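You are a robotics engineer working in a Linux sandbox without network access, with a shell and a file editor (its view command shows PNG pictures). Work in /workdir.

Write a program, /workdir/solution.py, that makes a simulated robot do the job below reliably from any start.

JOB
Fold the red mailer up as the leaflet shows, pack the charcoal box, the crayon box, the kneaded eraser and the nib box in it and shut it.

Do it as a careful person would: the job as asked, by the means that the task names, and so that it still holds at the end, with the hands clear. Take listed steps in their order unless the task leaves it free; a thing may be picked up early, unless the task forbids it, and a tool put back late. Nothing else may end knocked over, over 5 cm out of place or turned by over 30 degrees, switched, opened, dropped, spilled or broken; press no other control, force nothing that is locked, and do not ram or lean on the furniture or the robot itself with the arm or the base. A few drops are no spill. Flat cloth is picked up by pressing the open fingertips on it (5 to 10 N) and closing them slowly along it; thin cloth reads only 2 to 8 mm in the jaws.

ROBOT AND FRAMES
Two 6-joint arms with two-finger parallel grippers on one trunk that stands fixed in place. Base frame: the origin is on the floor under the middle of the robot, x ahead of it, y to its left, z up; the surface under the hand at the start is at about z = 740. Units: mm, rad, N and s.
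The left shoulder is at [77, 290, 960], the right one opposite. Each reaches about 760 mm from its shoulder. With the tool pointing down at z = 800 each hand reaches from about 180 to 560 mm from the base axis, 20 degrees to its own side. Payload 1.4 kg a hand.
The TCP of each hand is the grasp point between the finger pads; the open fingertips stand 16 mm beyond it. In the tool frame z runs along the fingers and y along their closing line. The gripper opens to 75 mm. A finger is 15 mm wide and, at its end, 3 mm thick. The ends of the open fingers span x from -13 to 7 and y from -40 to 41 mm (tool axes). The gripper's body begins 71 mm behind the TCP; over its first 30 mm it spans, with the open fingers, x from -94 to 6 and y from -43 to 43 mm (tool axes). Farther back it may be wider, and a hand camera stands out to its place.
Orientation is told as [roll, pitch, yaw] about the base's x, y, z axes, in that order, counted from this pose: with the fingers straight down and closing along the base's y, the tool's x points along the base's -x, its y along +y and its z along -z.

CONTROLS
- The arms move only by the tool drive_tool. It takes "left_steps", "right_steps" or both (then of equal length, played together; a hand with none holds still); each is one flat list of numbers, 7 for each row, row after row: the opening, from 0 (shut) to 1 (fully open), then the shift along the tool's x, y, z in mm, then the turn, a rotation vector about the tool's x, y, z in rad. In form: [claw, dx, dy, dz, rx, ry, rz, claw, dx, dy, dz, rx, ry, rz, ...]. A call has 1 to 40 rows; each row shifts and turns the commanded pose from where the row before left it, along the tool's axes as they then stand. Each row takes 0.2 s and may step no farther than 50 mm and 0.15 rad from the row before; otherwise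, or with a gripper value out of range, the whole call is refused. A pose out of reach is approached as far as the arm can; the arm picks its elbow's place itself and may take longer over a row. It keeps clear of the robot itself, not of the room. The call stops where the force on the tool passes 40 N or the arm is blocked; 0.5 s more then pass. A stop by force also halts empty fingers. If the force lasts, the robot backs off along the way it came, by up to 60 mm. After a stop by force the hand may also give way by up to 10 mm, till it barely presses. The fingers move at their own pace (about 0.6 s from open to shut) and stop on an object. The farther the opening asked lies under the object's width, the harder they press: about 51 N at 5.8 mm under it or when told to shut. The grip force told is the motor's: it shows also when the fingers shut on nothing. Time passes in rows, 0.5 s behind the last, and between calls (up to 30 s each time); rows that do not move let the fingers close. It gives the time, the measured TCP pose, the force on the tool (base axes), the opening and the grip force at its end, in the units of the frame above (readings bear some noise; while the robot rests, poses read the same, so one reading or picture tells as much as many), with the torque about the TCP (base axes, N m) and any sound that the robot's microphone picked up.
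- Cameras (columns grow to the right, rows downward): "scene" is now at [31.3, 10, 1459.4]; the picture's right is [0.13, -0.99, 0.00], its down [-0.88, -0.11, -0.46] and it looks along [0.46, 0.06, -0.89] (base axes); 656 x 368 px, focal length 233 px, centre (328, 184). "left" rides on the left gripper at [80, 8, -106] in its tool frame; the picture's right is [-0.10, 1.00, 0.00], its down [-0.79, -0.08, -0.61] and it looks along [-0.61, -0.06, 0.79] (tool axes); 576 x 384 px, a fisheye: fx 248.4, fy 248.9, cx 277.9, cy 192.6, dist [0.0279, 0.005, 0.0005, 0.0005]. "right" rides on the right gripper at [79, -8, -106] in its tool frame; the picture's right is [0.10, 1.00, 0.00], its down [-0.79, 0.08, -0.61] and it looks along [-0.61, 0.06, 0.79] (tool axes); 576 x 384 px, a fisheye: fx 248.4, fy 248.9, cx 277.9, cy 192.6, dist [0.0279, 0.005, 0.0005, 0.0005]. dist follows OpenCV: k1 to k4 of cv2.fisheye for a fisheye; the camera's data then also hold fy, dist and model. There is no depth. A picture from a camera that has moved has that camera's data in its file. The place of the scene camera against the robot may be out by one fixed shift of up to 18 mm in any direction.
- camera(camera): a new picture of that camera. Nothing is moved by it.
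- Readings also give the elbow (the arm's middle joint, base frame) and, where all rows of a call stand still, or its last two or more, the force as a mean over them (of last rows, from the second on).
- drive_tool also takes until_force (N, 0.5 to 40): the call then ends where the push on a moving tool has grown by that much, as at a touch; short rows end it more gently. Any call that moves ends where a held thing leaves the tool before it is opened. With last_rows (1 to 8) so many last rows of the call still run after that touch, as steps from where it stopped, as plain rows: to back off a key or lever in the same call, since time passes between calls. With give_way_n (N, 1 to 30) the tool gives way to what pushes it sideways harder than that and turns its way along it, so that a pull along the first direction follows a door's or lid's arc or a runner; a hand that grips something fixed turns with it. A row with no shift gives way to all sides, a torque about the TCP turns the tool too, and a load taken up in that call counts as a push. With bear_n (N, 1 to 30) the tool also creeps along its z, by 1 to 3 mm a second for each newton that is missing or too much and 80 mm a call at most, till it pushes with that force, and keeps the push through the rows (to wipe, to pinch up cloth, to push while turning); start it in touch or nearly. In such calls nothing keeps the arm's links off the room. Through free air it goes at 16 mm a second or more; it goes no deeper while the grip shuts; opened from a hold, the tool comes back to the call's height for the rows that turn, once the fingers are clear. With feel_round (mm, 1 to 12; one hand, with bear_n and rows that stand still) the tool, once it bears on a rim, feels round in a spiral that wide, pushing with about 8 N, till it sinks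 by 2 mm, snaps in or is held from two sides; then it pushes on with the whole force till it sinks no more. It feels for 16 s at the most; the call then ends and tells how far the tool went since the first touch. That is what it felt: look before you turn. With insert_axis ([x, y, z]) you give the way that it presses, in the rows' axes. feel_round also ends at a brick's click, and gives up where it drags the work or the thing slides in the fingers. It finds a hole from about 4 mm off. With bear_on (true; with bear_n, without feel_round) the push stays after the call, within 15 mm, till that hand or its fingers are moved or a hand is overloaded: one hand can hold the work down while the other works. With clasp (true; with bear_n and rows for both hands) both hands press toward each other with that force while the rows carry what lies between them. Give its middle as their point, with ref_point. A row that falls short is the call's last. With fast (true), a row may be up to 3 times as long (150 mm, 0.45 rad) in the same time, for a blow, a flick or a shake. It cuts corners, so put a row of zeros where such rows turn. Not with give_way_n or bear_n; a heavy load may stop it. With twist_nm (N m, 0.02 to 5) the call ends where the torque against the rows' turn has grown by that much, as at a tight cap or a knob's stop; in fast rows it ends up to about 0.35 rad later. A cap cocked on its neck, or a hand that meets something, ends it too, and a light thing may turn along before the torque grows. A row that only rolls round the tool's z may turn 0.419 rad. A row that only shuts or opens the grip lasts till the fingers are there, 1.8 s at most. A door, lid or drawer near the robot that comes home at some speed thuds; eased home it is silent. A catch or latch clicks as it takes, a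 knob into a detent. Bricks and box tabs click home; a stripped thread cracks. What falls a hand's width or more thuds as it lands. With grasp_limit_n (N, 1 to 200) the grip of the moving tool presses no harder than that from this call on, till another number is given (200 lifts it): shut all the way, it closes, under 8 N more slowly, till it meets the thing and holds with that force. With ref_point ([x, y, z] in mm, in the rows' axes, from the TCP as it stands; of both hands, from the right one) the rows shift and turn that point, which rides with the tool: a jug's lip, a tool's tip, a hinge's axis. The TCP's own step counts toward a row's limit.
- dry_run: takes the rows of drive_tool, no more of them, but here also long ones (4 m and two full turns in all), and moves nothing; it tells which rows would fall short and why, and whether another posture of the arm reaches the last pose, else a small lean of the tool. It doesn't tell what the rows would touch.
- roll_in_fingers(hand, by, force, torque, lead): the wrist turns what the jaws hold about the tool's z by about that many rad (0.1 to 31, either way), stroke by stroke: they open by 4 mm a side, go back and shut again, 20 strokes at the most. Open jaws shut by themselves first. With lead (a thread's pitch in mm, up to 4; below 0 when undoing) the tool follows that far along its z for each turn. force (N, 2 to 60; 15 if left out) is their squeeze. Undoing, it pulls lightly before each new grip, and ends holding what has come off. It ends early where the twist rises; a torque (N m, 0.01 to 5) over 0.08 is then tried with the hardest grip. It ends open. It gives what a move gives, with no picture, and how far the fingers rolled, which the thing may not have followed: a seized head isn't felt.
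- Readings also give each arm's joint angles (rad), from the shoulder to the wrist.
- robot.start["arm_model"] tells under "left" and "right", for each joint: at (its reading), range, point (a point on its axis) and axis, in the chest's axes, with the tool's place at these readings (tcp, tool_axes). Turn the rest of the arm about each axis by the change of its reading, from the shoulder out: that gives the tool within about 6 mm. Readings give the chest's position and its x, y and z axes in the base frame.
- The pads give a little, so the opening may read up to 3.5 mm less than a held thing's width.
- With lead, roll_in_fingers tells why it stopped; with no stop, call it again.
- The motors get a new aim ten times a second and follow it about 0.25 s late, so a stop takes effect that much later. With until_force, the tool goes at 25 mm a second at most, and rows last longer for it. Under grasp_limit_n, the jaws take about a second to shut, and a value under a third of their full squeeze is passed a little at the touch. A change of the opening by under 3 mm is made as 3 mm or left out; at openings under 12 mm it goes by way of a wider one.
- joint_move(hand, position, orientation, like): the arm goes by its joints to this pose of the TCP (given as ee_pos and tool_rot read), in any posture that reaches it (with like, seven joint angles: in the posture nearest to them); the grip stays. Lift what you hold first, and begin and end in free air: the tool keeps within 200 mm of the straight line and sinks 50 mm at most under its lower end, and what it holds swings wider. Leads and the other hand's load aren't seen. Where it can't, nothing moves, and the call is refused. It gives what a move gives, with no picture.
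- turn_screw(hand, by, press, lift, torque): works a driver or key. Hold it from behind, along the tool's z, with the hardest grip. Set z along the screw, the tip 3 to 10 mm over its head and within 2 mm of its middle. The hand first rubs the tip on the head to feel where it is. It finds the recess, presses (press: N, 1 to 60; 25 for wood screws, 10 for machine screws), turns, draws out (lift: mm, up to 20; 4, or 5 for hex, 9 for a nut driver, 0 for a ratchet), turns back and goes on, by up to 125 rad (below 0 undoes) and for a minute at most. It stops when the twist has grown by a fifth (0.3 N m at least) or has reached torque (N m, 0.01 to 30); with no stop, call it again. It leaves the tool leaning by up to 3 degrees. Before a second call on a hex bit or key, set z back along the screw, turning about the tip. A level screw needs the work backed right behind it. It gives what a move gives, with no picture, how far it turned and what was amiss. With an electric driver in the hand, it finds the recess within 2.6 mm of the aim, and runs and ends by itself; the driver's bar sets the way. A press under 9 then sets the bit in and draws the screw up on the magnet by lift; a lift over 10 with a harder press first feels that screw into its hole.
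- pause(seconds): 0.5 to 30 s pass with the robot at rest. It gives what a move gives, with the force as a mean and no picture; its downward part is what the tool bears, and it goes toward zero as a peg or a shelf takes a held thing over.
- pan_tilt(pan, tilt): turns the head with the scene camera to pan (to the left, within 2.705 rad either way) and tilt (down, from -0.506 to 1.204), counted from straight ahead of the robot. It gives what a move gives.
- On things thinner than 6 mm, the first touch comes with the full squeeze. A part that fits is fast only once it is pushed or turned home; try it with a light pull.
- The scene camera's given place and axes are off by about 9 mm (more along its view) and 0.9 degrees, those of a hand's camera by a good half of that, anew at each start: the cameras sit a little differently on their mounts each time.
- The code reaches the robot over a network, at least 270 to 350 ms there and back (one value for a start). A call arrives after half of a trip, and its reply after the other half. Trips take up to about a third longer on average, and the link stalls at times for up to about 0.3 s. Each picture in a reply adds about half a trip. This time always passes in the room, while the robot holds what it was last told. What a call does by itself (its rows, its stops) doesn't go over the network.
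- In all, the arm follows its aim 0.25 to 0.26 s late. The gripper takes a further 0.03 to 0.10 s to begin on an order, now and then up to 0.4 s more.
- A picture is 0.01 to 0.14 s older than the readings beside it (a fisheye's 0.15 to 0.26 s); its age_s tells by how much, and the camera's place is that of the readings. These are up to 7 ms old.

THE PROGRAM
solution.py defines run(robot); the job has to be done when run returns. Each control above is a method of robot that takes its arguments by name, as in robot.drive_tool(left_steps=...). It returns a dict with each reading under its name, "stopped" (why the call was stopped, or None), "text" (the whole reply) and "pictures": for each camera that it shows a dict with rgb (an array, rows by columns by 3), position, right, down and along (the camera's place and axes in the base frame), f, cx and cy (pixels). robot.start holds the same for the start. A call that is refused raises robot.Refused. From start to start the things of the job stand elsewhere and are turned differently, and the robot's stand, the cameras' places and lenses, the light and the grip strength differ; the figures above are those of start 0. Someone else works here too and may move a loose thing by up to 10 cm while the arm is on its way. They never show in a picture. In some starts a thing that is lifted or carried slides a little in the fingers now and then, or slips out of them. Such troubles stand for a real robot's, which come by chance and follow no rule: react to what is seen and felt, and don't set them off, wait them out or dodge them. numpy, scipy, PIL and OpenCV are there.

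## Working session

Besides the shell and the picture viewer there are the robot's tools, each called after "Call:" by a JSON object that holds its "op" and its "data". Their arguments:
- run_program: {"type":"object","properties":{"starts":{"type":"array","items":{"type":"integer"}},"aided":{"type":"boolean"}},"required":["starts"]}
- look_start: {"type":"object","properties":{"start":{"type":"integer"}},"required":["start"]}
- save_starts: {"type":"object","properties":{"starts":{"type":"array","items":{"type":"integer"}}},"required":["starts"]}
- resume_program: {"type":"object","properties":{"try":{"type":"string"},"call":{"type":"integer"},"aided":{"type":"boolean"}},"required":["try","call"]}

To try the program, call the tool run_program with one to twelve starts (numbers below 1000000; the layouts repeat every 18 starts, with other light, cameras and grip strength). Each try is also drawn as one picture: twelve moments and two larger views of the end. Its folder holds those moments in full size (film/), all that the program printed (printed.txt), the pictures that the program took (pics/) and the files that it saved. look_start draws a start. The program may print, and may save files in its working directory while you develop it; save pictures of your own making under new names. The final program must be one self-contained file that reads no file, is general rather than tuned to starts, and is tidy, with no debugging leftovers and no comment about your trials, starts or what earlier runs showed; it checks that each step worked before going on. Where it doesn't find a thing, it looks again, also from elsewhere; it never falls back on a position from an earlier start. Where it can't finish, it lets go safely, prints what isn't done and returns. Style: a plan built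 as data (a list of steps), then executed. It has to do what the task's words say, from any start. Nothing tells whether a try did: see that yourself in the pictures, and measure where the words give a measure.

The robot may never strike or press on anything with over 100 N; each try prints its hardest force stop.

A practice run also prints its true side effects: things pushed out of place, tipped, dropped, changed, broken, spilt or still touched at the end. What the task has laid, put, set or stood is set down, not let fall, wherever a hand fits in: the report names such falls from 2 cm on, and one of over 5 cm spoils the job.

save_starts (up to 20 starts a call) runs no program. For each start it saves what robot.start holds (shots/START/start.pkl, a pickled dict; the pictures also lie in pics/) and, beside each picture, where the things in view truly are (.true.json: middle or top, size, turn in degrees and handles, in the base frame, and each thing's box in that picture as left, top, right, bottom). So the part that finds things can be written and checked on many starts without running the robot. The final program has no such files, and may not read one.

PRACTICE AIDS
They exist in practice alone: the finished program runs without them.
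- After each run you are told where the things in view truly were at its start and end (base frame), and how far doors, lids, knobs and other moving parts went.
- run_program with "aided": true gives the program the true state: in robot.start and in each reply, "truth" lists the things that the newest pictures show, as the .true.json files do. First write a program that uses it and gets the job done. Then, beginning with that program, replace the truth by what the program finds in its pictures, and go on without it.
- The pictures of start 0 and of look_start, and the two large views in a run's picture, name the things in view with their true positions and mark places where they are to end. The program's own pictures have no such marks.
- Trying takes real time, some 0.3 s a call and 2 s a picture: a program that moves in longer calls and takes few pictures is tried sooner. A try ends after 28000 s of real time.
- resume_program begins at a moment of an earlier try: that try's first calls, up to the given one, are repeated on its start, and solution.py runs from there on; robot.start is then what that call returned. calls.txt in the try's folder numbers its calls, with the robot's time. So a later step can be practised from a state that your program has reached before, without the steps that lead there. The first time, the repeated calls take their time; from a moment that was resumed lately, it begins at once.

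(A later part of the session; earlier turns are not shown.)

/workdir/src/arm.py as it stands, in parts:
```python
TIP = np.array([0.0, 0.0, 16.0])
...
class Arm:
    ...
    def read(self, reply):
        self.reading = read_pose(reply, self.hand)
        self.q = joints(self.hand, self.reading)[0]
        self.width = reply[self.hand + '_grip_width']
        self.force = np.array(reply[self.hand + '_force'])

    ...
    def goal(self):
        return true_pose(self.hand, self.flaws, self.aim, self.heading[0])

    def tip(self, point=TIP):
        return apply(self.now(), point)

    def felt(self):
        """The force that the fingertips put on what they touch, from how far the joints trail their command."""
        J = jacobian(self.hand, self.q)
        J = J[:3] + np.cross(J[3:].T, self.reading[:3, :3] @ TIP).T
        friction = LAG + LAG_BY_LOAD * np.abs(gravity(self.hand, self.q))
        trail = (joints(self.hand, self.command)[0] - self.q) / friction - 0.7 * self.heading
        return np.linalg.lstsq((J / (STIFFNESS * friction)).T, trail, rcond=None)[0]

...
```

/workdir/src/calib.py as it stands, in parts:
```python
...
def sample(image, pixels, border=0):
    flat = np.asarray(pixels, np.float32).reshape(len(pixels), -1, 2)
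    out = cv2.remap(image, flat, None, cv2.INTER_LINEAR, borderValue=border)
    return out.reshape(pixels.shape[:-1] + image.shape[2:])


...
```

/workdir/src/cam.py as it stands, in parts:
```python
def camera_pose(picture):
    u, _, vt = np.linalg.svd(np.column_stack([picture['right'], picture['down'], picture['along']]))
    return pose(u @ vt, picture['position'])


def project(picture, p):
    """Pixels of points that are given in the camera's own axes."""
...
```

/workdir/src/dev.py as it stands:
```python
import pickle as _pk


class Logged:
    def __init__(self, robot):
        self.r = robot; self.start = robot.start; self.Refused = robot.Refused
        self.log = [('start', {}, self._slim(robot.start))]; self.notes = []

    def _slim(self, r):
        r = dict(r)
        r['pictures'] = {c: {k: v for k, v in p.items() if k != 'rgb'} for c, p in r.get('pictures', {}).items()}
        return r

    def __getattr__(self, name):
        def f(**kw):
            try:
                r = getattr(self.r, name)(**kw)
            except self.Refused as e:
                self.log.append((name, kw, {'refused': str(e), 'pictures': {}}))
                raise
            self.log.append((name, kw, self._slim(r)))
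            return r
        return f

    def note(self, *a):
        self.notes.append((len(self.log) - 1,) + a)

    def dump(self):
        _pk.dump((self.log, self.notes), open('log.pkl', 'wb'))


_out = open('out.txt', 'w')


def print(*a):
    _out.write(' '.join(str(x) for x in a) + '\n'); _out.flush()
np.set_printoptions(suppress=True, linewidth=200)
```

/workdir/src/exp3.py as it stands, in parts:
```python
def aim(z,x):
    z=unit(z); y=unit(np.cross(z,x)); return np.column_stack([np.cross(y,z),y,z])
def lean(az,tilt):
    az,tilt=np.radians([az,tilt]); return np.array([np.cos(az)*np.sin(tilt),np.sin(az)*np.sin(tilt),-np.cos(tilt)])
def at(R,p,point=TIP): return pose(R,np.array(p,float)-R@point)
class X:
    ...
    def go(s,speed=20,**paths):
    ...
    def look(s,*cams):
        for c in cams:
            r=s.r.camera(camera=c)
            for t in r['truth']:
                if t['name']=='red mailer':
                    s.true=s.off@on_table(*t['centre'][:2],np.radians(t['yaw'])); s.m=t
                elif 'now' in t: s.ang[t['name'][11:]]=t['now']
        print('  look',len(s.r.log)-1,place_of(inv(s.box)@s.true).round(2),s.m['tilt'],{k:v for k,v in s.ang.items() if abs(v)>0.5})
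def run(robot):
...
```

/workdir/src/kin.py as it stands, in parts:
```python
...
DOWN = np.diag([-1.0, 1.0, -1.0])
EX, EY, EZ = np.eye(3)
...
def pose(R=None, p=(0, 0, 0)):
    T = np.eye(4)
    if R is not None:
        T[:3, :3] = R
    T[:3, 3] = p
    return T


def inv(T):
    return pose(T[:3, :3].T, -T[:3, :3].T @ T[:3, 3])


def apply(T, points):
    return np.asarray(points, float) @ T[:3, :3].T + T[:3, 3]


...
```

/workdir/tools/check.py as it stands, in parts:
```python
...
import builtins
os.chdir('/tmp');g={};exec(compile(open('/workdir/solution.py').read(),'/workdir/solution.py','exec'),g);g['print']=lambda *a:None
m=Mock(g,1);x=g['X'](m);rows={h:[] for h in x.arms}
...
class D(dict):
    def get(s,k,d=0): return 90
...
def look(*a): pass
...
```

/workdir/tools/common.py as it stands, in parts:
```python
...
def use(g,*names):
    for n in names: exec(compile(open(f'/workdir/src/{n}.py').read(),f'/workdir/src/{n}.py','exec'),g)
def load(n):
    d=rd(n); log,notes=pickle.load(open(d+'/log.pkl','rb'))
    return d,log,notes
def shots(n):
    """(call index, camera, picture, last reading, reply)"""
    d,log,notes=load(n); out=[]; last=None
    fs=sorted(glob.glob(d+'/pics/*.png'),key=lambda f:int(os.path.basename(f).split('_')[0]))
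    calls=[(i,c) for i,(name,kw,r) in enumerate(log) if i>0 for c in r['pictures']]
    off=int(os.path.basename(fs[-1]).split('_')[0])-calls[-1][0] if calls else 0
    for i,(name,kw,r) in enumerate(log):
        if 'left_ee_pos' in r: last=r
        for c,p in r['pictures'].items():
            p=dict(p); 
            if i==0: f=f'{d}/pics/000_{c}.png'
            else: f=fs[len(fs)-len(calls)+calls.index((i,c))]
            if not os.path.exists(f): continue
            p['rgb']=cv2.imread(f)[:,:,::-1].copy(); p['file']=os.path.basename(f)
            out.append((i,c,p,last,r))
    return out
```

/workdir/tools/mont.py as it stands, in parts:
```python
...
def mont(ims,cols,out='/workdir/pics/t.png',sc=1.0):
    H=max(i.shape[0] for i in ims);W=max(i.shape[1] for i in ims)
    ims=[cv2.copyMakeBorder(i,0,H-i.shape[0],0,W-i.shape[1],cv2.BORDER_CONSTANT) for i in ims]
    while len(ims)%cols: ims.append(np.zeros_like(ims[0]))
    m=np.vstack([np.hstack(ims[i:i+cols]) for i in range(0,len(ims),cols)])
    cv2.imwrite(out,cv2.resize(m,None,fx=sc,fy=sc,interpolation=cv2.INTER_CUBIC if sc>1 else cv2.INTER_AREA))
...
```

View /workdir/pics/t.png

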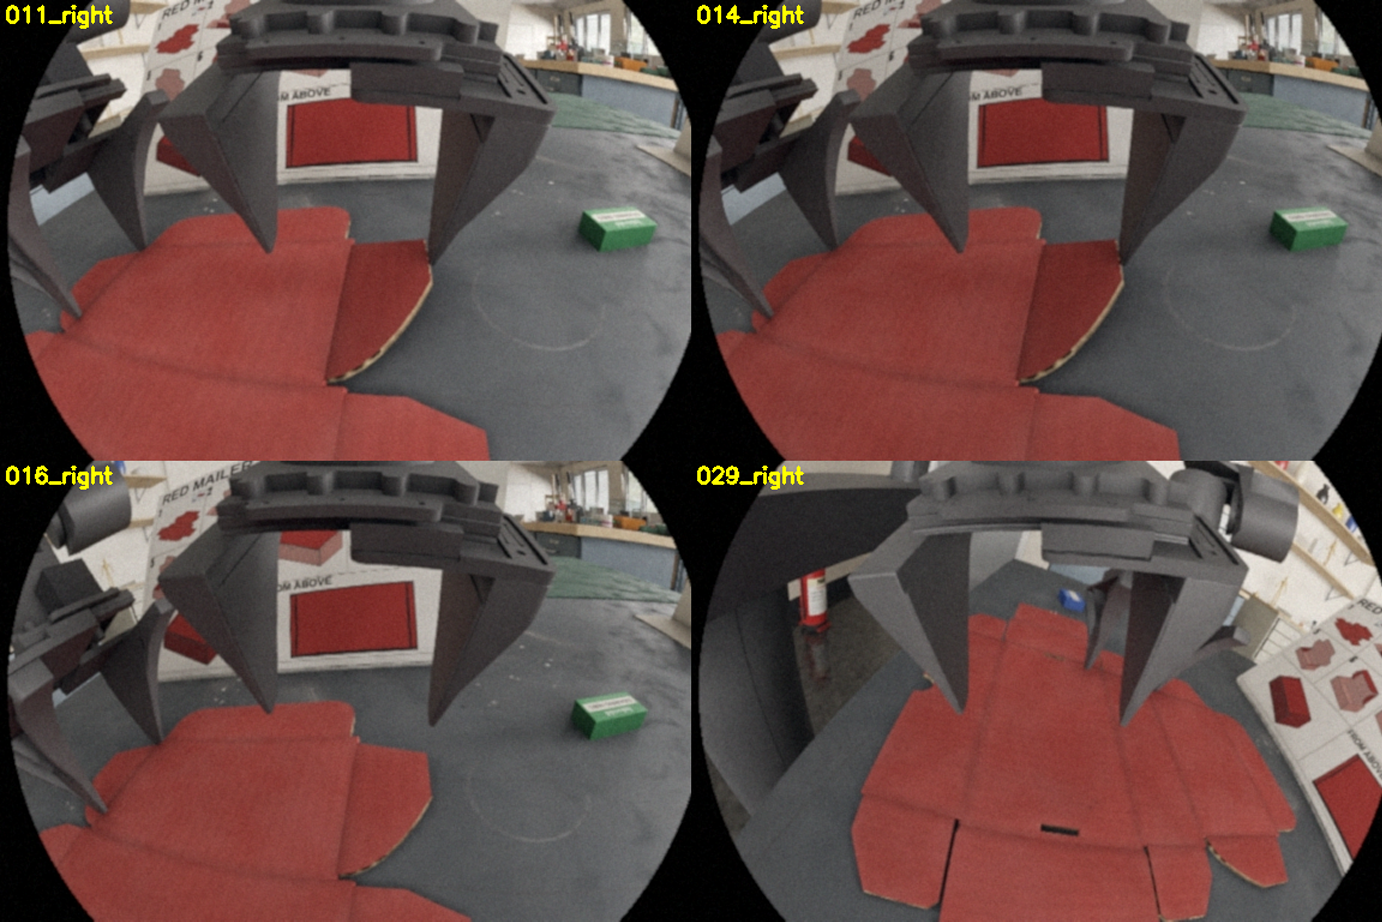

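```bash
cd /workdir && cat > src/m1.py <<'EOF'
def hold(x,p,f=15):
    B=x.box;RL=aim(lean(0,25),[-1,0,0]);a=x.arms['left'];U=a.goal();U[2,3]=max(U[2,3],800)
    x.go(left=[U,75,B@at(RL,[*p,60]),B@at(RL,[*p,12])])
    x.go(4,left=[B@at(RL,[*p,5]),(B@at(RL,[*p,2]),(0,0,-3)),(B@at(RL,[*p,2]),(0,0,-f))]); x.rep('left'); x.H=B@at(RL,[*p,2]); x.hf=f
def lift(x,name,hinge,u,L,xdir,tilt,f,tops,side=0,first=60):
    B=x.box=x.true if hasattr(x,'true') else x.box; u=np.array(u,float); hinge=np.array([*hinge,1.4])
    R=aim(-u*np.sin(np.radians(tilt))-EZ*np.cos(np.radians(tilt))-side*np.array(xdir),xdir)
    pt=TIP+6*np.sign(side)*EX+EY*37.5*np.sign(R[:,1]@u);a=x.arms['right']
    print(name)
    def rep(t=''): print('   ',t,'pad',apply(inv(B),a.tip(pt)).round(1),(B[:3,:3].T@a.felt()).round(1))
    def arc(an,r,f=0,d=1.4):
        k=max(.3,1-an/50);an=np.radians(an); v=u*np.cos(an)+EZ*np.sin(an); n=EZ*np.cos(an)-u*np.sin(an)
        return (B@at(R,hinge+r*v-d*n,pt),-f*u*k)
    x.go(right=[75,arc(0,L+5,0,-70),arc(0,L+5,0,-8)]);x.go(3,right=[(arc(0,L+5)[0],(0,0,-1.5))]);rep()
    x.go(3,right=[(arc(0,L)[0],-u*f-2*EZ)],left=[(x.H,u*f*.7-x.hf*EZ)]);rep()
    x.go(2,right=[arc(15,L,f)]); rep(15); x.look('right')
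    x.go(3,right=[arc(an,L,f) for an in range(20,first+1,5)]); rep(first)
    x.look('right')
    x.go(4,right=[arc(first,L+15)],left=[(x.H,-x.hf*EZ)]); rep('off'); x.look('right')
    if x.ang.get(name,0)>7:
      x.go(5,right=[arc(0,L+15,0,-2),arc(0,L-12,0,-2)]); rep('under'); x.look('right')
      for top in tops:
        x.go(5,right=[arc(an,L-12) for an in range(10,top+1,10)]); rep(top); x.look('right')
        x.go(5,right=[arc(an,L-12) for an in range(top,9,-10)]); rep(); x.look('right')
    x.go(right=[arc(0,L+25,0,-8),arc(0,L+25,0,-80)])
def main(x):
    x.go(right=[pose(DOWN,[330,-250,900])])
    hold(x,(-78,160),15)
    lift(x,'right lid wing',(86.9,165),(1,0,0),43.1,[0,-1,0],10,6,(60,90,120),.4)
    x.go(right=[pose(DOWN,[330,-220,850])]);hold(x,(-78,-20),15)
    lift(x,'right front ear',(94.8,-72),(1,0,0),46.7,[0,-1,0],10,6,(60,90,120),.1)
    hold(x,(-20,0),15)
    lift(x,'right outer wall',(98.2,25),(1,0,0),109.7,[0,-1,0],10,6,(),.2,first=40)
    x.r.pause(seconds=20); x.look('right','scene')
EOF
./build.sh kin.py cam.py model.py calib.py shape.py arm.py dev.py cal1.py exp3.py m1.py && python tools/check.py
```

```text
15 ['right'] arms 11 body f+4 stand 99 upper low 39 f-2 room 0.09
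16 ['right'] arms 11 body f+4 stand 99 upper low 39 f-2 room 0.09
32 ['right'] arms 18 f-3 f+3 stand 57 cam low 43 f-2 room 0.81
33 ['right'] arms 18 f-3 f+3 stand 57 cam low 43 f-2 room 0.81
ok 44
```

Call:
{"op": "run_program", "data": {"starts": [1], "aided": true}}

```text
start 1: the program ran to its end; ended at 112 s after 41 calls; force stops 0; side effects: kit box is still touched; picture: runs/011_start1/film.png
truly, at the start (base frame, mm): red mailer middle [377.0, 3.0, 741.0], turned -87.0 degrees; charcoal box middle [542.0, 316.0, 748.0], turned -117.0 degrees; red mailer inside top [381.0, 3.0, 743.0], turned -87.0 degrees; crayon box middle [357.0, -305.0, 748.0], turned -44.0 degrees; kneaded eraser middle [378.0, 283.0, 748.0], turned 107.0 degrees; nib box middle [585.0, -254.0, 748.0], turned 97.0 degrees; red mailer right front ear middle [306.0, -118.0, 741.0], turned to -0.0 degrees (shut 90.0, open 0.0); red mailer left front ear middle [295.0, 117.0, 741.0], turned to -0.0 degrees (shut 90.0, open 0.0); red mailer left wall top middle [370.0, 158.0, 741.0], turned to -0.0 degrees (shut 90.0, open 0.0); red mailer left inner wall middle [368.0, 187.0, 741.0], turned to 0.0 degrees (shut 90.0, open 0.0); red mailer left outer wall middle [371.0, 128.0, 741.0], turned to -0.0 degrees (shut 90.0, open 0.0); red mailer right outer wall middle [383.0, -122.0, 741.0], turned to -0.0 degrees (shut 90.0, open 0.0); red mailer right wall top middle [384.0, -152.0, 741.0], turned to -0.0 degrees (shut 90.0, open 0.0); red mailer right inner wall middle [386.0, -180.0, 741.0], turned to 0.0 degrees (shut 90.0, open 0.0); red mailer front wall middle [299.0, -1.0, 741.0], turned to 0.0 degrees (shut 90.0, open 0.0); red mailer left back ear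 middle [448.0, 124.0, 741.0], turned to 0.0 degrees (shut 90.0, open 0.0)
truly, at the end (base frame, mm): red mailer middle [374.0, 5.0, 741.0], turned -87.0 degrees; charcoal box middle [542.0, 316.0, 748.0], turned -117.0 degrees; red mailer inside top [378.0, 5.0, 743.0], turned -87.0 degrees; crayon box middle [357.0, -305.0, 748.0], turned -44.0 degrees; kneaded eraser middle [378.0, 283.0, 748.0], turned 107.0 degrees; nib box middle [585.0, -254.0, 748.0], turned 97.0 degrees; red mailer back wall middle [452.0, 10.0, 742.0], turned to 0.0 degrees (shut 90.0, open 0.0); red mailer front wall middle [296.0, 0.0, 742.0], turned to 0.0 degrees (shut 90.0, open 0.0); red mailer left outer wall middle [366.0, 130.0, 742.0], turned to 0.8 degrees (shut 90.0, open 0.0); red mailer right inner wall middle [384.0, -179.0, 742.0], turned to 0.1 degrees (shut 90.0, open 0.0); red mailer right wall top middle [383.0, -150.0, 742.0], turned to -0.2 degrees (shut 90.0, open 0.0); red mailer left back ear middle [443.0, 126.0, 742.0], turned to 1.3 degrees (shut 90.0, open 0.0); red mailer left front ear middle [290.0, 118.0, 742.0], turned to 1.3 degrees (shut 90.0, open 0.0); red mailer left wall top middle [365.0, 160.0, 742.0], turned to 0.0 degrees (shut 90.0, open 0.0); red mailer right outer wall middle [381.0, -120.0, 742.0], turned to 0.1 degrees (shut 90.0, open 0.0); red mailer right back ear middle [457.0, -108.0, 742.0], turned to 0.0 degrees (shut 90.0, open 0.0)
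truly, parts that move: red mailer right front ear turns from 90 (shut) to 0 (open) degrees: -0 at the start, -0 to 13.1 on the way, 1.8 at the end; red mailer left front ear turns from 90 (shut) to 0 (open) degrees: -0 at the start, -0 to 1.4 on the way, 1.3 at the end; red mailer left wall top turns from 90 (shut) to 0 (open) degrees: -0 at the start, -0 to -0 on the way, 0 at the end; red mailer left inner wall turns from 90 (shut) to 0 (open) degrees: 0 at the start, 0 to 0 on the way, 0 at the end; red mailer left outer wall turns from 90 (shut) to 0 (open) degrees: -0 at the start, -0 to 0.9 on the way, 0.8 at the end; red mailer right outer wall turns from 90 (shut) to 0 (open) degrees: -0 at the start, -0 to 7.9 on the way, 0.1 at the end; red mailer right wall top turns from 90 (shut) to 0 (open) degrees: -0 at the start, -0.2 to 7 on the way, -0.2 at the end; red mailer right inner wall turns from 90 (shut) to 0 (open) degrees: 0 at the start, 0 to 6.3 on the way, 0.1 at the end
```

```bash
cd /workdir && cat $(ls -d runs/* | tail -1)/out.txt
```

```text
 left tip [-80.9 157.3   1.7] goal [-78. 160.   2.] F [  0.3   0.1 -14.9] 74.7
right lid wing
     pad [135.5 160.3   0.7] [-0.4  0.8 -3. ]
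     pad [127.4 161.5   0.9] [-6.   0.9 -3.8]
    15 pad [127.3 162.3   8.9] [-3.9  0.1  0.8]
  look 8 [ 0.  0. -0.] 0 {'right lid wing': 7.9}
    60 pad [ 98.1 165.2  40.5] [-0.3  0.1 -0.5]
  look 10 [ 0.  0. -0.] 0 {'left lid wing': 1.5, 'left back ear': 1.3, 'left outer wall': 0.9}
    off pad [114.2 167.8  56.1] [ 0.3 -0.  -0.7]
  look 12 [ 0.  0. -0.] 0 {'left lid wing': 1.5, 'left back ear': 1.3, 'left outer wall': 0.9}
 left tip [-82.1 -23.2   2.7] goal [-78. -20.   2.] F [  0.9   0.3 -16.7] 74.7
right front ear
     pad [148.1 -76.3   0.7] [-0.5  0.1 -3. ]
     pad [140.  -75.2   1. ] [-6.4  0.7 -4.9]
    15 pad [139.6 -75.1  11.8] [-4.   0.3 -0.2]
  look 21 [-0.05 -1.   -0.  ] 0 {'left lid wing': 1.5, 'left back ear': 1.3, 'left outer wall': 0.9, 'right front ear': 13.1, 'left front ear': 1.4}
    60 pad [108.7 -67.3  43.5] [-0.3 -0.1 -1.6]
  look 23 [-0.05 -1.   -0.  ] 0 {'left lid wing': 1.5, 'left back ear': 1.3, 'left outer wall': 0.9, 'right front ear': 1.8, 'left front ear': 1.4}
    off pad [123.8 -69.5  55.6] [0.5 0.2 0.5]
  look 25 [-0.05 -1.   -0.  ] 0 {'left lid wing': 1.5, 'left back ear': 1.3, 'left outer wall': 0.9, 'right front ear': 1.8, 'left front ear': 1.3}
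 left tip [-23.6  -2.2   2.4] goal [-20.   0.   2.] F [  0.8   0.2 -16.3] 74.7
right outer wall
     pad [214.7  18.8   0.7] [-0.5  0.5 -3.3]
     pad [204.8  19.1   1. ] [-5.9  0.9 -4.5]
    15 pad [200.7  19.4  28.5] [-3.4  0.7  0.6]
  look 33 [-2.1  -1.89 -0.  ] 0 {'left lid wing': 1.5, 'left back ear': 1.3, 'left outer wall': 0.8, 'right outer wall': 7.9, 'right front ear': 1.8, 'left front ear': 1.3, 'right wall top': 7.0, 'right inner wall': 6.3}
    40 pad [173.2  26.8  72.7] [ 0.  -0.1 -0.3]
  look 35 [-2.1  -1.89 -0.  ] 0 {'left lid wing': 1.5, 'left back ear': 1.3, 'left outer wall': 0.8, 'right front ear': 1.8, 'left front ear': 1.3}
    off pad [191.3  25.5  81.1] [ 0.6  0.3 -0.4]
  look 37 [-2.1  -1.89 -0.  ] 0 {'left lid wing': 1.5, 'left back ear': 1.3, 'left outer wall': 0.8, 'right front ear': 1.8, 'left front ear': 1.3}
  look 41 [-2.1  -1.89 -0.  ] 0 {'left lid wing': 1.5, 'left back ear': 1.3, 'left outer wall': 0.8, 'right front ear': 1.8, 'left front ear': 1.3}
```

```bash
cd /workdir && cat > src/m1.py <<'EOF'
def hold(x,p,f=15):
    B=x.box;RL=aim(lean(0,25),[-1,0,0]);a=x.arms['left'];U=a.goal();U[2,3]=max(U[2,3],800)
    x.go(left=[U,75,B@at(RL,[*p,60]),B@at(RL,[*p,12])])
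    x.go(4,left=[B@at(RL,[*p,5]),(B@at(RL,[*p,2]),(0,0,-3)),(B@at(RL,[*p,2]),(0,0,-f))]); x.rep('left'); x.H=B@at(RL,[*p,2]); x.hf=f
def lift(x,name,hinge,u,L,xdir,tilt,f,tops,side=0,first=25):
    B=x.box=x.true if hasattr(x,'true') else x.box; u=np.array(u,float); hinge=np.array([*hinge,1.4])
    def ori(tilt,side): return aim(-u*np.sin(np.radians(tilt))-EZ*np.cos(np.radians(tilt))-side*np.array(xdir),xdir)
    R=ori(tilt,side);R2=ori(35,-.45*np.sign(side))
    pt=TIP+6*np.sign(side)*EX+EY*37.5*np.sign(R[:,1]@u);a=x.arms['right']
    print(name)
    def rep(t=''): print('   ',t,'pad',apply(inv(B),a.tip(pt)).round(1),(B[:3,:3].T@a.felt()).round(1),end='');x.look('right')
    def arc(an,r,f=0,d=1.4,R=R):
        an=np.radians(an); v=u*np.cos(an)+EZ*np.sin(an); n=EZ*np.cos(an)-u*np.sin(an)
        return (B@at(R,hinge+r*v-d*n,pt),-f*u)
    x.go(right=[75,arc(0,L+5,0,-70),arc(0,L+5,0,-8)]);x.go(3,right=[(arc(0,L+5)[0],(0,0,-1.5))])
    x.go(3,right=[(arc(0,L)[0],-u*f-2*EZ)],left=[(x.H,u*f*.7-x.hf*EZ)])
    x.go(2,right=[arc(10,L,f)]); rep(10)
    x.go(2,right=[arc(15,L,f,R=R2)]); rep('rolled')
    x.go(3,right=[arc(first,L-10,R=R2)],left=[(x.H,-x.hf*EZ)]); rep(first)
    if x.ang.get(name,0)>4:
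      for top in tops:
        x.go(5,right=[arc(an,L-10,R=ori(35-an/6,-.2*np.sign(side))) for an in range(10,top+1,10)]); rep(top)
        x.go(5,right=[arc(an,L-10,R=ori(35-an/6,-.2*np.sign(side))) for an in range(top,9,-10)]); rep()
    x.go(right=[arc(0,L+25,0,-8),arc(0,L+25,0,-80)])
def main(x):
    x.go(right=[pose(DOWN,[330,-220,850])]);hold(x,(-78,0),15)
    lift(x,'right front ear',(94.8,-68),(1,0,0),46.7,[0,-1,0],10,7,(40,60,90,120,140),-.2)
    x.go(right=[pose(DOWN,[330,-250,900])])
    hold(x,(-78,160),15)
    lift(x,'right lid wing',(86.9,172),(1,0,0),43.1,[0,-1,0],10,7,(40,60,90,120),-.05)
    x.r.pause(seconds=20); x.look('right','scene')
EOF
python - <<'EOF'
import re
s=open('/workdir/src/dev.py').read()
s=s.replace("def print(*a):\n    _out.write(' '.join(str(x) for x in a) + '\\n')","def print(*a, end='\\n'):\n    _out.write(' '.join(str(x) for x in a) + end)")
open('/workdir/src/dev.py','w').write(s)
s=open('/workdir/src/exp3.py').read()
s=s.replace("if abs(v)>0.5","if abs(v)>1.7")
open('/workdir/src/exp3.py','w').write(s)
EOF
./build.sh kin.py cam.py model.py calib.py shape.py arm.py dev.py cal1.py exp3.py m1.py && python tools/check.py
```

```text
Traceback (most recent call last):
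  File "/workdir/tools/check.py", line 32, in <module>
    g['main'](x);print('ok',m.n)
    ~~~~~~~~~^^^
  File "/workdir/solution.py", line 555, in main
    lift(x,'right front ear',(94.8,-68),(1,0,0),46.7,[0,-1,0],10,7,(40,60,90,120,140),-.2)
    ~~~~^^^^^^^^^^^^^^^^^^^^^^^^^^^^^^^^^^^^^^^^^^^^^^^^^^^^^^^^^^^^^^^^^^^^^^^^^^^^^^^^^^
  File "/workdir/solution.py", line 545, in lift
    x.go(2,right=[arc(10,L,f)]); rep(10)
                                 ~~~^^^^
  File "/workdir/solution.py", line 539, in rep
    def rep(t=''): print('   ',t,'pad',apply(inv(B),a.tip(pt)).round(1),(B[:3,:3].T@a.felt()).round(1),end='');x.look('right')
                   ~~~~~^^^^^^^^^^^^^^^^^^^^^^^^^^^^^^^^^^^^^^^^^^^^^^^^^^^^^^^^^^^^^^^^^^^^^^^^^^^^^^^^^^^^^^
TypeError: <lambda>() got an unexpected keyword argument 'end'
```

```bash
cd /workdir && sed -i "s/g\['print'\]=lambda \*a:None/g['print']=lambda *a,**k:None/" tools/check.py && python tools/check.py
```

```text
8 ['right'] arms 81 f+3 f+4 stand 16 cam low 31 f-2 room 0.40
9 ['left', 'right'] arms 94 f-4 f+0 stand 15 cam low 32 f-2 room 0.41
10 ['right'] arms 84 f-4 f+0 stand 23 cam low 34 f-2 room 0.49
18 ['right'] arms 10 f-3 f+3 stand 34 cam low 31 f-2 room 0.66
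19 ['right'] arms 10 f-3 f+3 stand 34 cam low 31 f-2 room 0.66Traceback (most recent call last):
  File "/workdir/tools/check.py", line 32, in <module>
    g['main'](x);print('ok',m.n)
    ~~~~~~~~~^^^
  File "/workdir/solution.py", line 558, in main
    lift(x,'right lid wing',(86.9,172),(1,0,0),43.1,[0,-1,0],10,7,(40,60,90,120),-.05)
    ~~~~^^^^^^^^^^^^^^^^^^^^^^^^^^^^^^^^^^^^^^^^^^^^^^^^^^^^^^^^^^^^^^^^^^^^^^^^^^^^^^
  File "/workdir/solution.py", line 543, in lift
    x.go(right=[75,arc(0,L+5,0,-70),arc(0,L+5,0,-8)]);x.go(3,right=[(arc(0,L+5)[0],(0,0,-1.5))])
    ~~~~^^^^^^^^^^^^^^^^^^^^^^^^^^^^^^^^^^^^^^^^^^^^^
  File "/workdir/solution.py", line 507, in go
    r=s.r.drive_tool(**{h+'_steps':[float(x) for k in range(i,min(n,i+40)) for x in s.arms[h].row(*t[min(k,len(t)-1)])] for h,t in tr.items()})
                                                                                    ~~~~~~~~~~~~~^^^^^^^^^^^^^^^^^^^^^
  File "/workdir/tools/check.py", line 8, in row
    rows[a.hand].append((T,o,a.solve(T)[1]));return orig(a,T,o,f)
                                                    ~~~~^^^^^^^^^
  File "/workdir/solution.py", line 438, in row
    raise Trouble('the %s hand cannot reach %s' % (self.hand, T[:3, 3].round()))
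Trouble: the right hand cannot reach [ 495. -127.  852.]
```

```bash
cd /workdir && python - <<'EOF'
s=open('/workdir/src/m1.py').read()
i=s.index("def main(x)")
s=s[:i]+'''def main(x):
    x.go(right=[pose(DOWN,[330,-220,850])]);hold(x,(-78,0),15)
    lift(x,'right front ear',(94.8,-68),(1,0,0),46.7,[0,-1,0],10,7,(40,60,90,120,140),-.2)
    lift(x,'right back ear',(94.8,76),(1,0,0),46.7,[0,-1,0],20,7,(120,90),-.1)
    x.r.pause(seconds=20); x.look('right','scene')
'''
open('/workdir/src/m1.py','w').write(s)
EOF
./build.sh kin.py cam.py model.py calib.py shape.py arm.py dev.py cal1.py exp3.py m1.py && python tools/check.py
```

```text
8 ['right'] arms 81 f+3 f+4 stand 16 cam low 31 f-2 room 0.40
9 ['left', 'right'] arms 94 f-4 f+0 stand 15 cam low 32 f-2 room 0.41
10 ['right'] arms 84 f-4 f+0 stand 23 cam low 34 f-2 room 0.49
18 ['right'] arms 10 f-3 f+3 stand 34 cam low 31 f-2 room 0.66
19 ['right'] arms 10 f-3 f+3 stand 34 cam low 31 f-2 room 0.66
27 ['right'] arms 23 f+3 f+2 stand 99 upper low 34 f-2 room 0.38
28 ['right'] arms 23 f+3 f+2 stand 99 upper low 31 f-2 room 0.38
ok 31
```

Call:
{"op": "run_program", "data": {"starts": [1], "aided": true}}

```text
start 1: the program ran to its end; ended at 71 s after 26 calls; force stops 0; side effects: kit box is still touched; picture: runs/012_start1/film.png
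truly, at the start (base frame, mm): red mailer middle [377.0, 3.0, 741.0], turned -87.0 degrees; charcoal box middle [542.0, 316.0, 748.0], turned -117.0 degrees; red mailer inside top [381.0, 3.0, 743.0], turned -87.0 degrees; crayon box middle [357.0, -305.0, 748.0], turned -44.0 degrees; kneaded eraser middle [378.0, 283.0, 748.0], turned 107.0 degrees; nib box middle [585.0, -254.0, 748.0], turned 97.0 degrees; red mailer right front ear middle [306.0, -118.0, 741.0], turned to -0.0 degrees (shut 90.0, open 0.0); red mailer left front ear middle [295.0, 117.0, 741.0], turned to -0.0 degrees (shut 90.0, open 0.0); red mailer left wall top middle [370.0, 158.0, 741.0], turned to -0.0 degrees (shut 90.0, open 0.0); red mailer left inner wall middle [368.0, 187.0, 741.0], turned to 0.0 degrees (shut 90.0, open 0.0); red mailer left outer wall middle [371.0, 128.0, 741.0], turned to -0.0 degrees (shut 90.0, open 0.0); red mailer right outer wall middle [383.0, -122.0, 741.0], turned to -0.0 degrees (shut 90.0, open 0.0); red mailer right wall top middle [384.0, -152.0, 741.0], turned to -0.0 degrees (shut 90.0, open 0.0); red mailer right inner wall middle [386.0, -180.0, 741.0], turned to 0.0 degrees (shut 90.0, open 0.0); red mailer front wall middle [299.0, -1.0, 741.0], turned to 0.0 degrees (shut 90.0, open 0.0); red mailer left back ear middle [448.0, 124.0, 741.0], turned to 0.0 degrees (shut 90.0, open 0.0)
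truly, at the end (base frame, mm): red mailer middle [377.0, 3.0, 741.0], turned -87.0 degrees; charcoal box middle [542.0, 316.0, 748.0], turned -117.0 degrees; red mailer inside top [381.0, 3.0, 743.0], turned -87.0 degrees; crayon box middle [357.0, -305.0, 748.0], turned -44.0 degrees; kneaded eraser middle [378.0, 283.0, 748.0], turned 107.0 degrees; nib box middle [585.0, -254.0, 748.0], turned 97.0 degrees; red mailer left outer wall middle [371.0, 128.0, 742.0], turned to 0.0 degrees (shut 90.0, open 0.0); red mailer left wall top middle [370.0, 158.0, 742.0], turned to -0.0 degrees (shut 90.0, open 0.0); red mailer left front ear middle [295.0, 116.0, 741.0], turned to 0.0 degrees (shut 90.0, open 0.0); red mailer left back ear middle [448.0, 124.0, 741.0], turned to 0.0 degrees (shut 90.0, open 0.0); red mailer left inner wall middle [368.0, 187.0, 742.0], turned to -0.0 degrees (shut 90.0, open 0.0); red mailer right back ear middle [460.0, -110.0, 742.0], turned to 0.7 degrees (shut 90.0, open 0.0); red mailer front wall middle [300.0, -1.0, 742.0], turned to 0.0 degrees (shut 90.0, open 0.0); red mailer back wall middle [455.0, 7.0, 741.0], turned to 0.0 degrees (shut 90.0, open 0.0); red mailer right outer wall middle [384.0, -122.0, 742.0], turned to -0.0 degrees (shut 90.0, open 0.0); red mailer right wall top middle [385.0, -152.0, 741.0], turned to -0.0 degrees (shut 90.0, open 0.0)
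truly, parts that move: red mailer right front ear turns from 90 (shut) to 0 (open) degrees: -0 at the start, -0 to 10.7 on the way, 0.5 at the end; red mailer left front ear turns from 90 (shut) to 0 (open) degrees: -0 at the start, -0 to -0 on the way, 0 at the end; red mailer left wall top turns from 90 (shut) to 0 (open) degrees: -0 at the start, -0 to -0 on the way, -0 at the end; red mailer left inner wall turns from 90 (shut) to 0 (open) degrees: 0 at the start, 0 to 0 on the way, -0 at the end; red mailer left outer wall turns from 90 (shut) to 0 (open) degrees: -0 at the start, -0 to -0 on the way, 0 at the end; red mailer right outer wall turns from 90 (shut) to 0 (open) degrees: -0 at the start, -0 to -0 on the way, -0 at the end; red mailer right wall top turns from 90 (shut) to 0 (open) degrees: -0 at the start, -0 to -0 on the way, -0 at the end; red mailer right inner wall turns from 90 (shut) to 0 (open) degrees: 0 at the start, 0 to 0 on the way, -0 at the end
```

```bash
cd /workdir && cat $(ls -d runs/* | tail -1)/out.txt
```

```text
 left tip [-82.3  -3.    2.4] goal [-78.   0.   2.] F [  0.9   0.1 -16.5] 75.1
right front ear
    10 pad [138.5 -69.4   9.5] [-6.7 -0.1 -0.8]  look 8 [ 0.  0. -0.] 0 {'right front ear': 10.7}
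    rolled pad [114.7 -70.   23.8] [ 1.5 -0.6  2.3]  look 10 [ 0.  0. -0.] 0 {}
    25 pad [127.7 -64.9  17.5] [-0.5  0.2 -0.9]  look 12 [ 0.  0. -0.] 0 {}
right back ear
    10 pad [137.9  75.1  11.9] [-6.9 -0.3 -1.5]  look 18 [ 0.  0. -0.] 0 {'right back ear': 11.7}
    rolled pad [140.1  72.1  10.4] [-6.5  0.2  1.4]  look 20 [ 0.  0. -0.] 0 {'right back ear': 3.6}
    25 pad [125.3  81.3  19.8] [ 1.  -0.6  1. ]  look 22 [ 0.  0. -0.] 0 {}
  look 26 [ 0.  0. -0.] 0 {}
```

```bash
cd /workdir && cat > src/m1.py <<'EOF'
def hold(x,p,f=15):
    B=x.box;RL=aim(lean(0,25),[-1,0,0]);a=x.arms['left'];U=a.goal();U[2,3]=max(U[2,3],800)
    x.go(left=[U,75,B@at(RL,[*p,60]),B@at(RL,[*p,12])])
    x.go(4,left=[B@at(RL,[*p,5]),(B@at(RL,[*p,2]),(0,0,-3)),(B@at(RL,[*p,2]),(0,0,-f))]); x.rep('left'); x.H=B@at(RL,[*p,2]); x.hf=f
def lift(x,name,hinge,u,L,xdir,tilt,f,tops,side=0,first=35):
    B=x.box=x.true if hasattr(x,'true') else x.box; u=np.array(u,float); hinge=np.array([*hinge,1.4])
    def ori(tilt,side): return aim(-u*np.sin(np.radians(tilt))-EZ*np.cos(np.radians(tilt))-side*np.array(xdir),xdir)
    R=ori(tilt,side)
    pt=TIP+6*np.sign(side)*EX+EY*37.5*np.sign(R[:,1]@u);a=x.arms['right']
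    print(name)
    def rep(t=''): print('   ',t,'pad',apply(inv(B),a.tip(pt)).round(1),(B[:3,:3].T@a.felt()).round(1),end='');x.look('right')
    def arc(an,r,f=0,d=1.4,R=R):
        b=np.radians(an*.5);an=np.radians(an); v=u*np.cos(an)+EZ*np.sin(an); n=EZ*np.cos(an)-u*np.sin(an)
        return (B@at(R,hinge+r*v-d*n,pt),-f*(u*np.cos(b)+EZ*np.sin(b))+(1.0*n if f else 0))
    x.go(right=[75,arc(0,L+5,0,-70),arc(0,L+5,0,-8)]);x.go(3,right=[(arc(0,L+5)[0],(0,0,-1.5))])
    x.go(3,right=[(arc(0,L)[0],-u*f-2*EZ)],left=[(x.H,u*f*.7-x.hf*EZ)])
    for an in (10,20,30,40):
        x.go(2,right=[arc(an,L,f)]); rep(an)
    x.go(3,right=[arc(40,L),arc(30,L+12)],left=[(x.H,-x.hf*EZ)]); rep('off')
    if x.ang.get(name,0)>6:
      R2=ori(40,side)
      x.go(5,right=[arc(0,L+12,0,-1,R2),arc(0,L-10,0,-1,R2)]); rep('under')
      for top in tops:
        x.go(5,right=[arc(an,L-10,R=ori(40-an/5,side)) for an in range(10,top+1,10)]); rep(top)
        x.go(5,right=[arc(an,L-10,R=ori(40-an/5,side)) for an in range(top,9,-10)]); rep()
    x.go(right=[arc(0,L+25,0,-8),arc(0,L+25,0,-80)])
def main(x):
    x.go(right=[pose(DOWN,[330,-220,850])]);hold(x,(-78,0),15)
    lift(x,'right front ear',(94.8,-68),(1,0,0),46.7,[0,-1,0],10,8,(60,90,120,140),.1)
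    lift(x,'right back ear',(94.8,76),(1,0,0),46.7,[0,-1,0],10,8,(120,90),.2)
    x.r.pause(seconds=20); x.look('right','scene')
EOF
./build.sh kin.py cam.py model.py calib.py shape.py arm.py dev.py cal1.py exp3.py m1.py && python tools/check.py
```

```text
19 ['right'] arms 9 f-3 f+3 stand 61 cam low 31 f-2 room 0.80
20 ['right'] arms 9 f-3 f+3 stand 61 cam low 31 f-2 room 0.80
ok 35
```

Call:
{"op": "run_program", "data": {"starts": [1], "aided": true}}

```text
start 1: the program ran to its end; ended at 152 s after 62 calls; force stops 0; side effects: kit box is still touched; picture: runs/013_start1/film.png
truly, at the start (base frame, mm): red mailer middle [377.0, 3.0, 741.0], turned -87.0 degrees; charcoal box middle [542.0, 316.0, 748.0], turned -117.0 degrees; red mailer inside top [381.0, 3.0, 743.0], turned -87.0 degrees; crayon box middle [357.0, -305.0, 748.0], turned -44.0 degrees; kneaded eraser middle [378.0, 283.0, 748.0], turned 107.0 degrees; nib box middle [585.0, -254.0, 748.0], turned 97.0 degrees; red mailer right front ear middle [306.0, -118.0, 741.0], turned to -0.0 degrees (shut 90.0, open 0.0); red mailer left front ear middle [295.0, 117.0, 741.0], turned to -0.0 degrees (shut 90.0, open 0.0); red mailer left wall top middle [370.0, 158.0, 741.0], turned to -0.0 degrees (shut 90.0, open 0.0); red mailer left inner wall middle [368.0, 187.0, 741.0], turned to 0.0 degrees (shut 90.0, open 0.0); red mailer left outer wall middle [371.0, 128.0, 741.0], turned to -0.0 degrees (shut 90.0, open 0.0); red mailer right outer wall middle [383.0, -122.0, 741.0], turned to -0.0 degrees (shut 90.0, open 0.0); red mailer right wall top middle [384.0, -152.0, 741.0], turned to -0.0 degrees (shut 90.0, open 0.0); red mailer right inner wall middle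 [386.0, -180.0, 741.0], turned to 0.0 degrees (shut 90.0, open 0.0); red mailer front wall middle [299.0, -1.0, 741.0], turned to 0.0 degrees (shut 90.0, open 0.0); red mailer left back ear middle [448.0, 124.0, 741.0], turned to 0.0 degrees (shut 90.0, open 0.0)
truly, at the end (base frame, mm): red mailer middle [378.0, 3.0, 741.0], turned -87.0 degrees; charcoal box middle [542.0, 316.0, 748.0], turned -117.0 degrees; red mailer inside top [382.0, 3.0, 743.0], turned -87.0 degrees; crayon box middle [357.0, -305.0, 748.0], turned -44.0 degrees; kneaded eraser middle [378.0, 283.0, 748.0], turned 107.0 degrees; nib box middle [585.0, -254.0, 748.0], turned 97.0 degrees; red mailer left outer wall middle [371.0, 128.0, 742.0], turned to 0.0 degrees (shut 90.0, open 0.0); red mailer left wall top middle [370.0, 158.0, 742.0], turned to -0.0 degrees (shut 90.0, open 0.0); red mailer left front ear middle [295.0, 116.0, 741.0], turned to 0.0 degrees (shut 90.0, open 0.0); red mailer left back ear middle [448.0, 124.0, 742.0], turned to 0.0 degrees (shut 90.0, open 0.0); red mailer right back ear middle [461.0, -99.0, 760.0], turned to 58.0 degrees (shut 90.0, open 0.0); red mailer left inner wall middle [368.0, 186.0, 742.0], turned to -0.0 degrees (shut 90.0, open 0.0); red mailer front wall middle [301.0, -1.0, 742.0], turned to 0.0 degrees (shut 90.0, open 0.0); red mailer back wall middle [456.0, 7.0, 741.0], turned to 0.0 degrees (shut 90.0, open 0.0); red mailer right outer wall middle [385.0, -122.0, 742.0], turned to 0.2 degrees (shut 90.0, open 0.0); red mailer right lid wing middle [539.0, -95.0, 742.0], turned to 0.0 degrees (shut 90.0, open 0.0)
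truly, parts that move: red mailer right front ear turns from 90 (shut) to 0 (open) degrees: -0 at the start, -0 to 137.2 on the way, 73 at the end; red mailer left front ear turns from 90 (shut) to 0 (open) degrees: -0 at the start, -0 to -0 on the way, 0 at the end; red mailer left wall top turns from 90 (shut) to 0 (open) degrees: -0 at the start, -0 to -0 on the way, -0 at the end; red mailer left inner wall turns from 90 (shut) to 0 (open) degrees: 0 at the start, 0 to 0 on the way, -0 at the end; red mailer left outer wall turns from 90 (shut) to 0 (open) degrees: -0 at the start, -0 to -0 on the way, 0 at the end; red mailer right outer wall turns from 90 (shut) to 0 (open) degrees: -0 at the start, -0 to 0.2 on the way, 0.2 at the end; red mailer right wall top turns from 90 (shut) to 0 (open) degrees: -0 at the start, -0 to -0 on the way, -0 at the end; red mailer right inner wall turns from 90 (shut) to 0 (open) degrees: 0 at the start, 0 to 0 on the way, -0 at the end
```

```bash
cd /workdir && cat $(ls -d runs/* | tail -1)/out.txt
```

```text
 left tip [-82.3  -3.    2.4] goal [-78.   0.   2.] F [  0.9   0.1 -16.5] 75.1
right front ear
    10 pad [138.1 -71.8   9.4] [-7.6  0.4 -0.7]  look 8 [ 0.  0. -0.] 0 {'right front ear': 10.0}
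    20 pad [136.6 -72.   15.4] [-7.4  0.3 -0.4]  look 10 [ 0.  0. -0.] 0 {'right front ear': 17.3}
    30 pad [132.9 -71.7  24.6] [-7.7  0.5 -2.4]  look 12 [ 0.  0. -0.] 0 {'right front ear': 29.5}
    40 pad [127.  -71.9  33.1] [-7.4  0.6 -2.7]  look 14 [ 0.  0. -0.] 0 {'right front ear': 42.3}
    off pad [147.5 -69.1  28.1] [-0.1  0.2  0.8]  look 16 [ 0.  0. -0.] 0 {'right front ear': 19.3}
    under pad [152.3 -72.    2.5] [-12.8   0.9 -11.4]  look 18 [ 0.  0. -0.] 0 {'right front ear': 19.3}
    60 pad [118.4 -67.6  31.3] [-0.8 -0.3  0.1]  look 20 [ 0.  0. -0.] 0 {'right front ear': 54.6}
     pad [132.1 -71.6   4.5] [0.9 0.  1.5]  look 22 [ 0.  0. -0.] 0 {'right front ear': 26.3}
    90 pad [101.8 -66.8  36.9] [-1.3 -0.5 -0.7]  look 24 [ 0.  0. -0.] 0 {'right front ear': 79.8}
     pad [131.9 -71.8   5. ] [0.3 0.5 0.8]  look 26 [ 0.  0. -0.] 0 {'right front ear': 40.6}
    120 pad [ 81.6 -66.3  34. ] [-1.2 -0.4 -1.7]  look 28 [ 0.  0. -0.] 0 {'right front ear': 113.7}
     pad [132.1 -70.1   4.4] [-0.2  0.2  0.1]  look 30 [ 0.  0. -0.] 0 {'right front ear': 59.9}
    140 pad [ 70.  -65.7  25.9] [-1.  -0.3 -2.6]  look 32 [ 0.  0. -0.] 0 {'right front ear': 137.2}
     pad [131.9 -69.5   4.4] [-0.3  0.2 -0. ]  look 34 [ 0.  0. -0.] 0 {'right front ear': 73.0}
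right back ear
    10 pad [137.2  75.7  10.6] [-7.9  0.5 -1.4]  look 40 [ 0.05  1.   -0.  ] 0 {'right front ear': 73.0, 'right back ear': 11.3}
    20 pad [135.   75.8  18.2] [-7.8  0.4 -1.8]  look 42 [ 0.05  1.   -0.  ] 0 {'right front ear': 73.0, 'right back ear': 20.9}
    30 pad [129.7  76.1  28.6] [-7.9  0.8 -3.1]  look 44 [ 0.05  1.   -0.  ] 0 {'right front ear': 73.0, 'right back ear': 35.5}
    40 pad [117.5  76.   41.1] [-6.8  1.1 -3.2]  look 46 [ 0.05  1.   -0.  ] 0 {'right front ear': 73.0, 'right back ear': 57.2}
    off pad [146.1  76.2  29.7] [ 0.   0.1 -0.3]  look 48 [ 0.05  1.   -0.  ] 0 {'right front ear': 73.0, 'right back ear': 28.3}
    under pad [148.4  76.9   2.5] [-7.1  1.3 -6.8]  look 50 [ 0.05  1.   -0.  ] 0 {'right front ear': 73.0, 'right back ear': 28.3}
    120 pad [83.2 78.  33.4] [-1.4 -0.1 -2.6]  look 52 [ 0.05  1.   -0.  ] 0 {'right front ear': 73.0, 'right back ear': 110.4}
     pad [132.5  73.6   3.1] [-0.5  0.7 -0.2]  look 54 [ 0.05  1.   -0.  ] 0 {'right front ear': 73.0, 'right back ear': 58.0}
    90 pad [100.   77.2  35.8] [-1.2  0.1 -1.8]  look 56 [ 0.05  1.   -0.  ] 0 {'right front ear': 73.0, 'right back ear': 82.2}
     pad [132.4  74.3   4. ] [-0.4  0.7  0. ]  look 58 [ 0.05  1.   -0.  ] 0 {'right front ear': 73.0, 'right back ear': 58.0}
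  look 62 [ 0.05  1.   -0.  ] 0 {'right front ear': 73.0, 'right back ear': 58.0}
```

```bash
cd /workdir && cat > /tmp/top.py <<'EOF'
import sys;sys.path.insert(0,'/workdir/tools')
from common import *
use(globals(),'kin','cam','model','calib')
ims=[]
for s in range(18):
    st=pickle.load(open(f'shots/{s}/start.pkl','rb'));p=st['pictures']['scene']
    xs=np.arange(950,50,-3.);ys=np.arange(600,-600,-3.)
    P=np.stack(np.broadcast_arrays(xs[:,None],ys[None],740.),-1)
    im=sample(p['rgb'],project(p,apply(inv(camera_pose(p)),P)))[:,:,::-1].copy()
    for X in range(100,901,100):
        r=int((950-X)/3);cv2.line(im,(0,r),(12,r),(0,255,255));cv2.line(im,(195,r),(205,r),(0,255,255));cv2.putText(im,str(X),(14,r+4),0,.35,(0,255,255))
    cv2.putText(im,str(s),(350,25),0,.8,(0,255,255),2);ims.append(im)
mont(ims,5)
EOF
python /tmp/top.py
```

```text
(no output)
```

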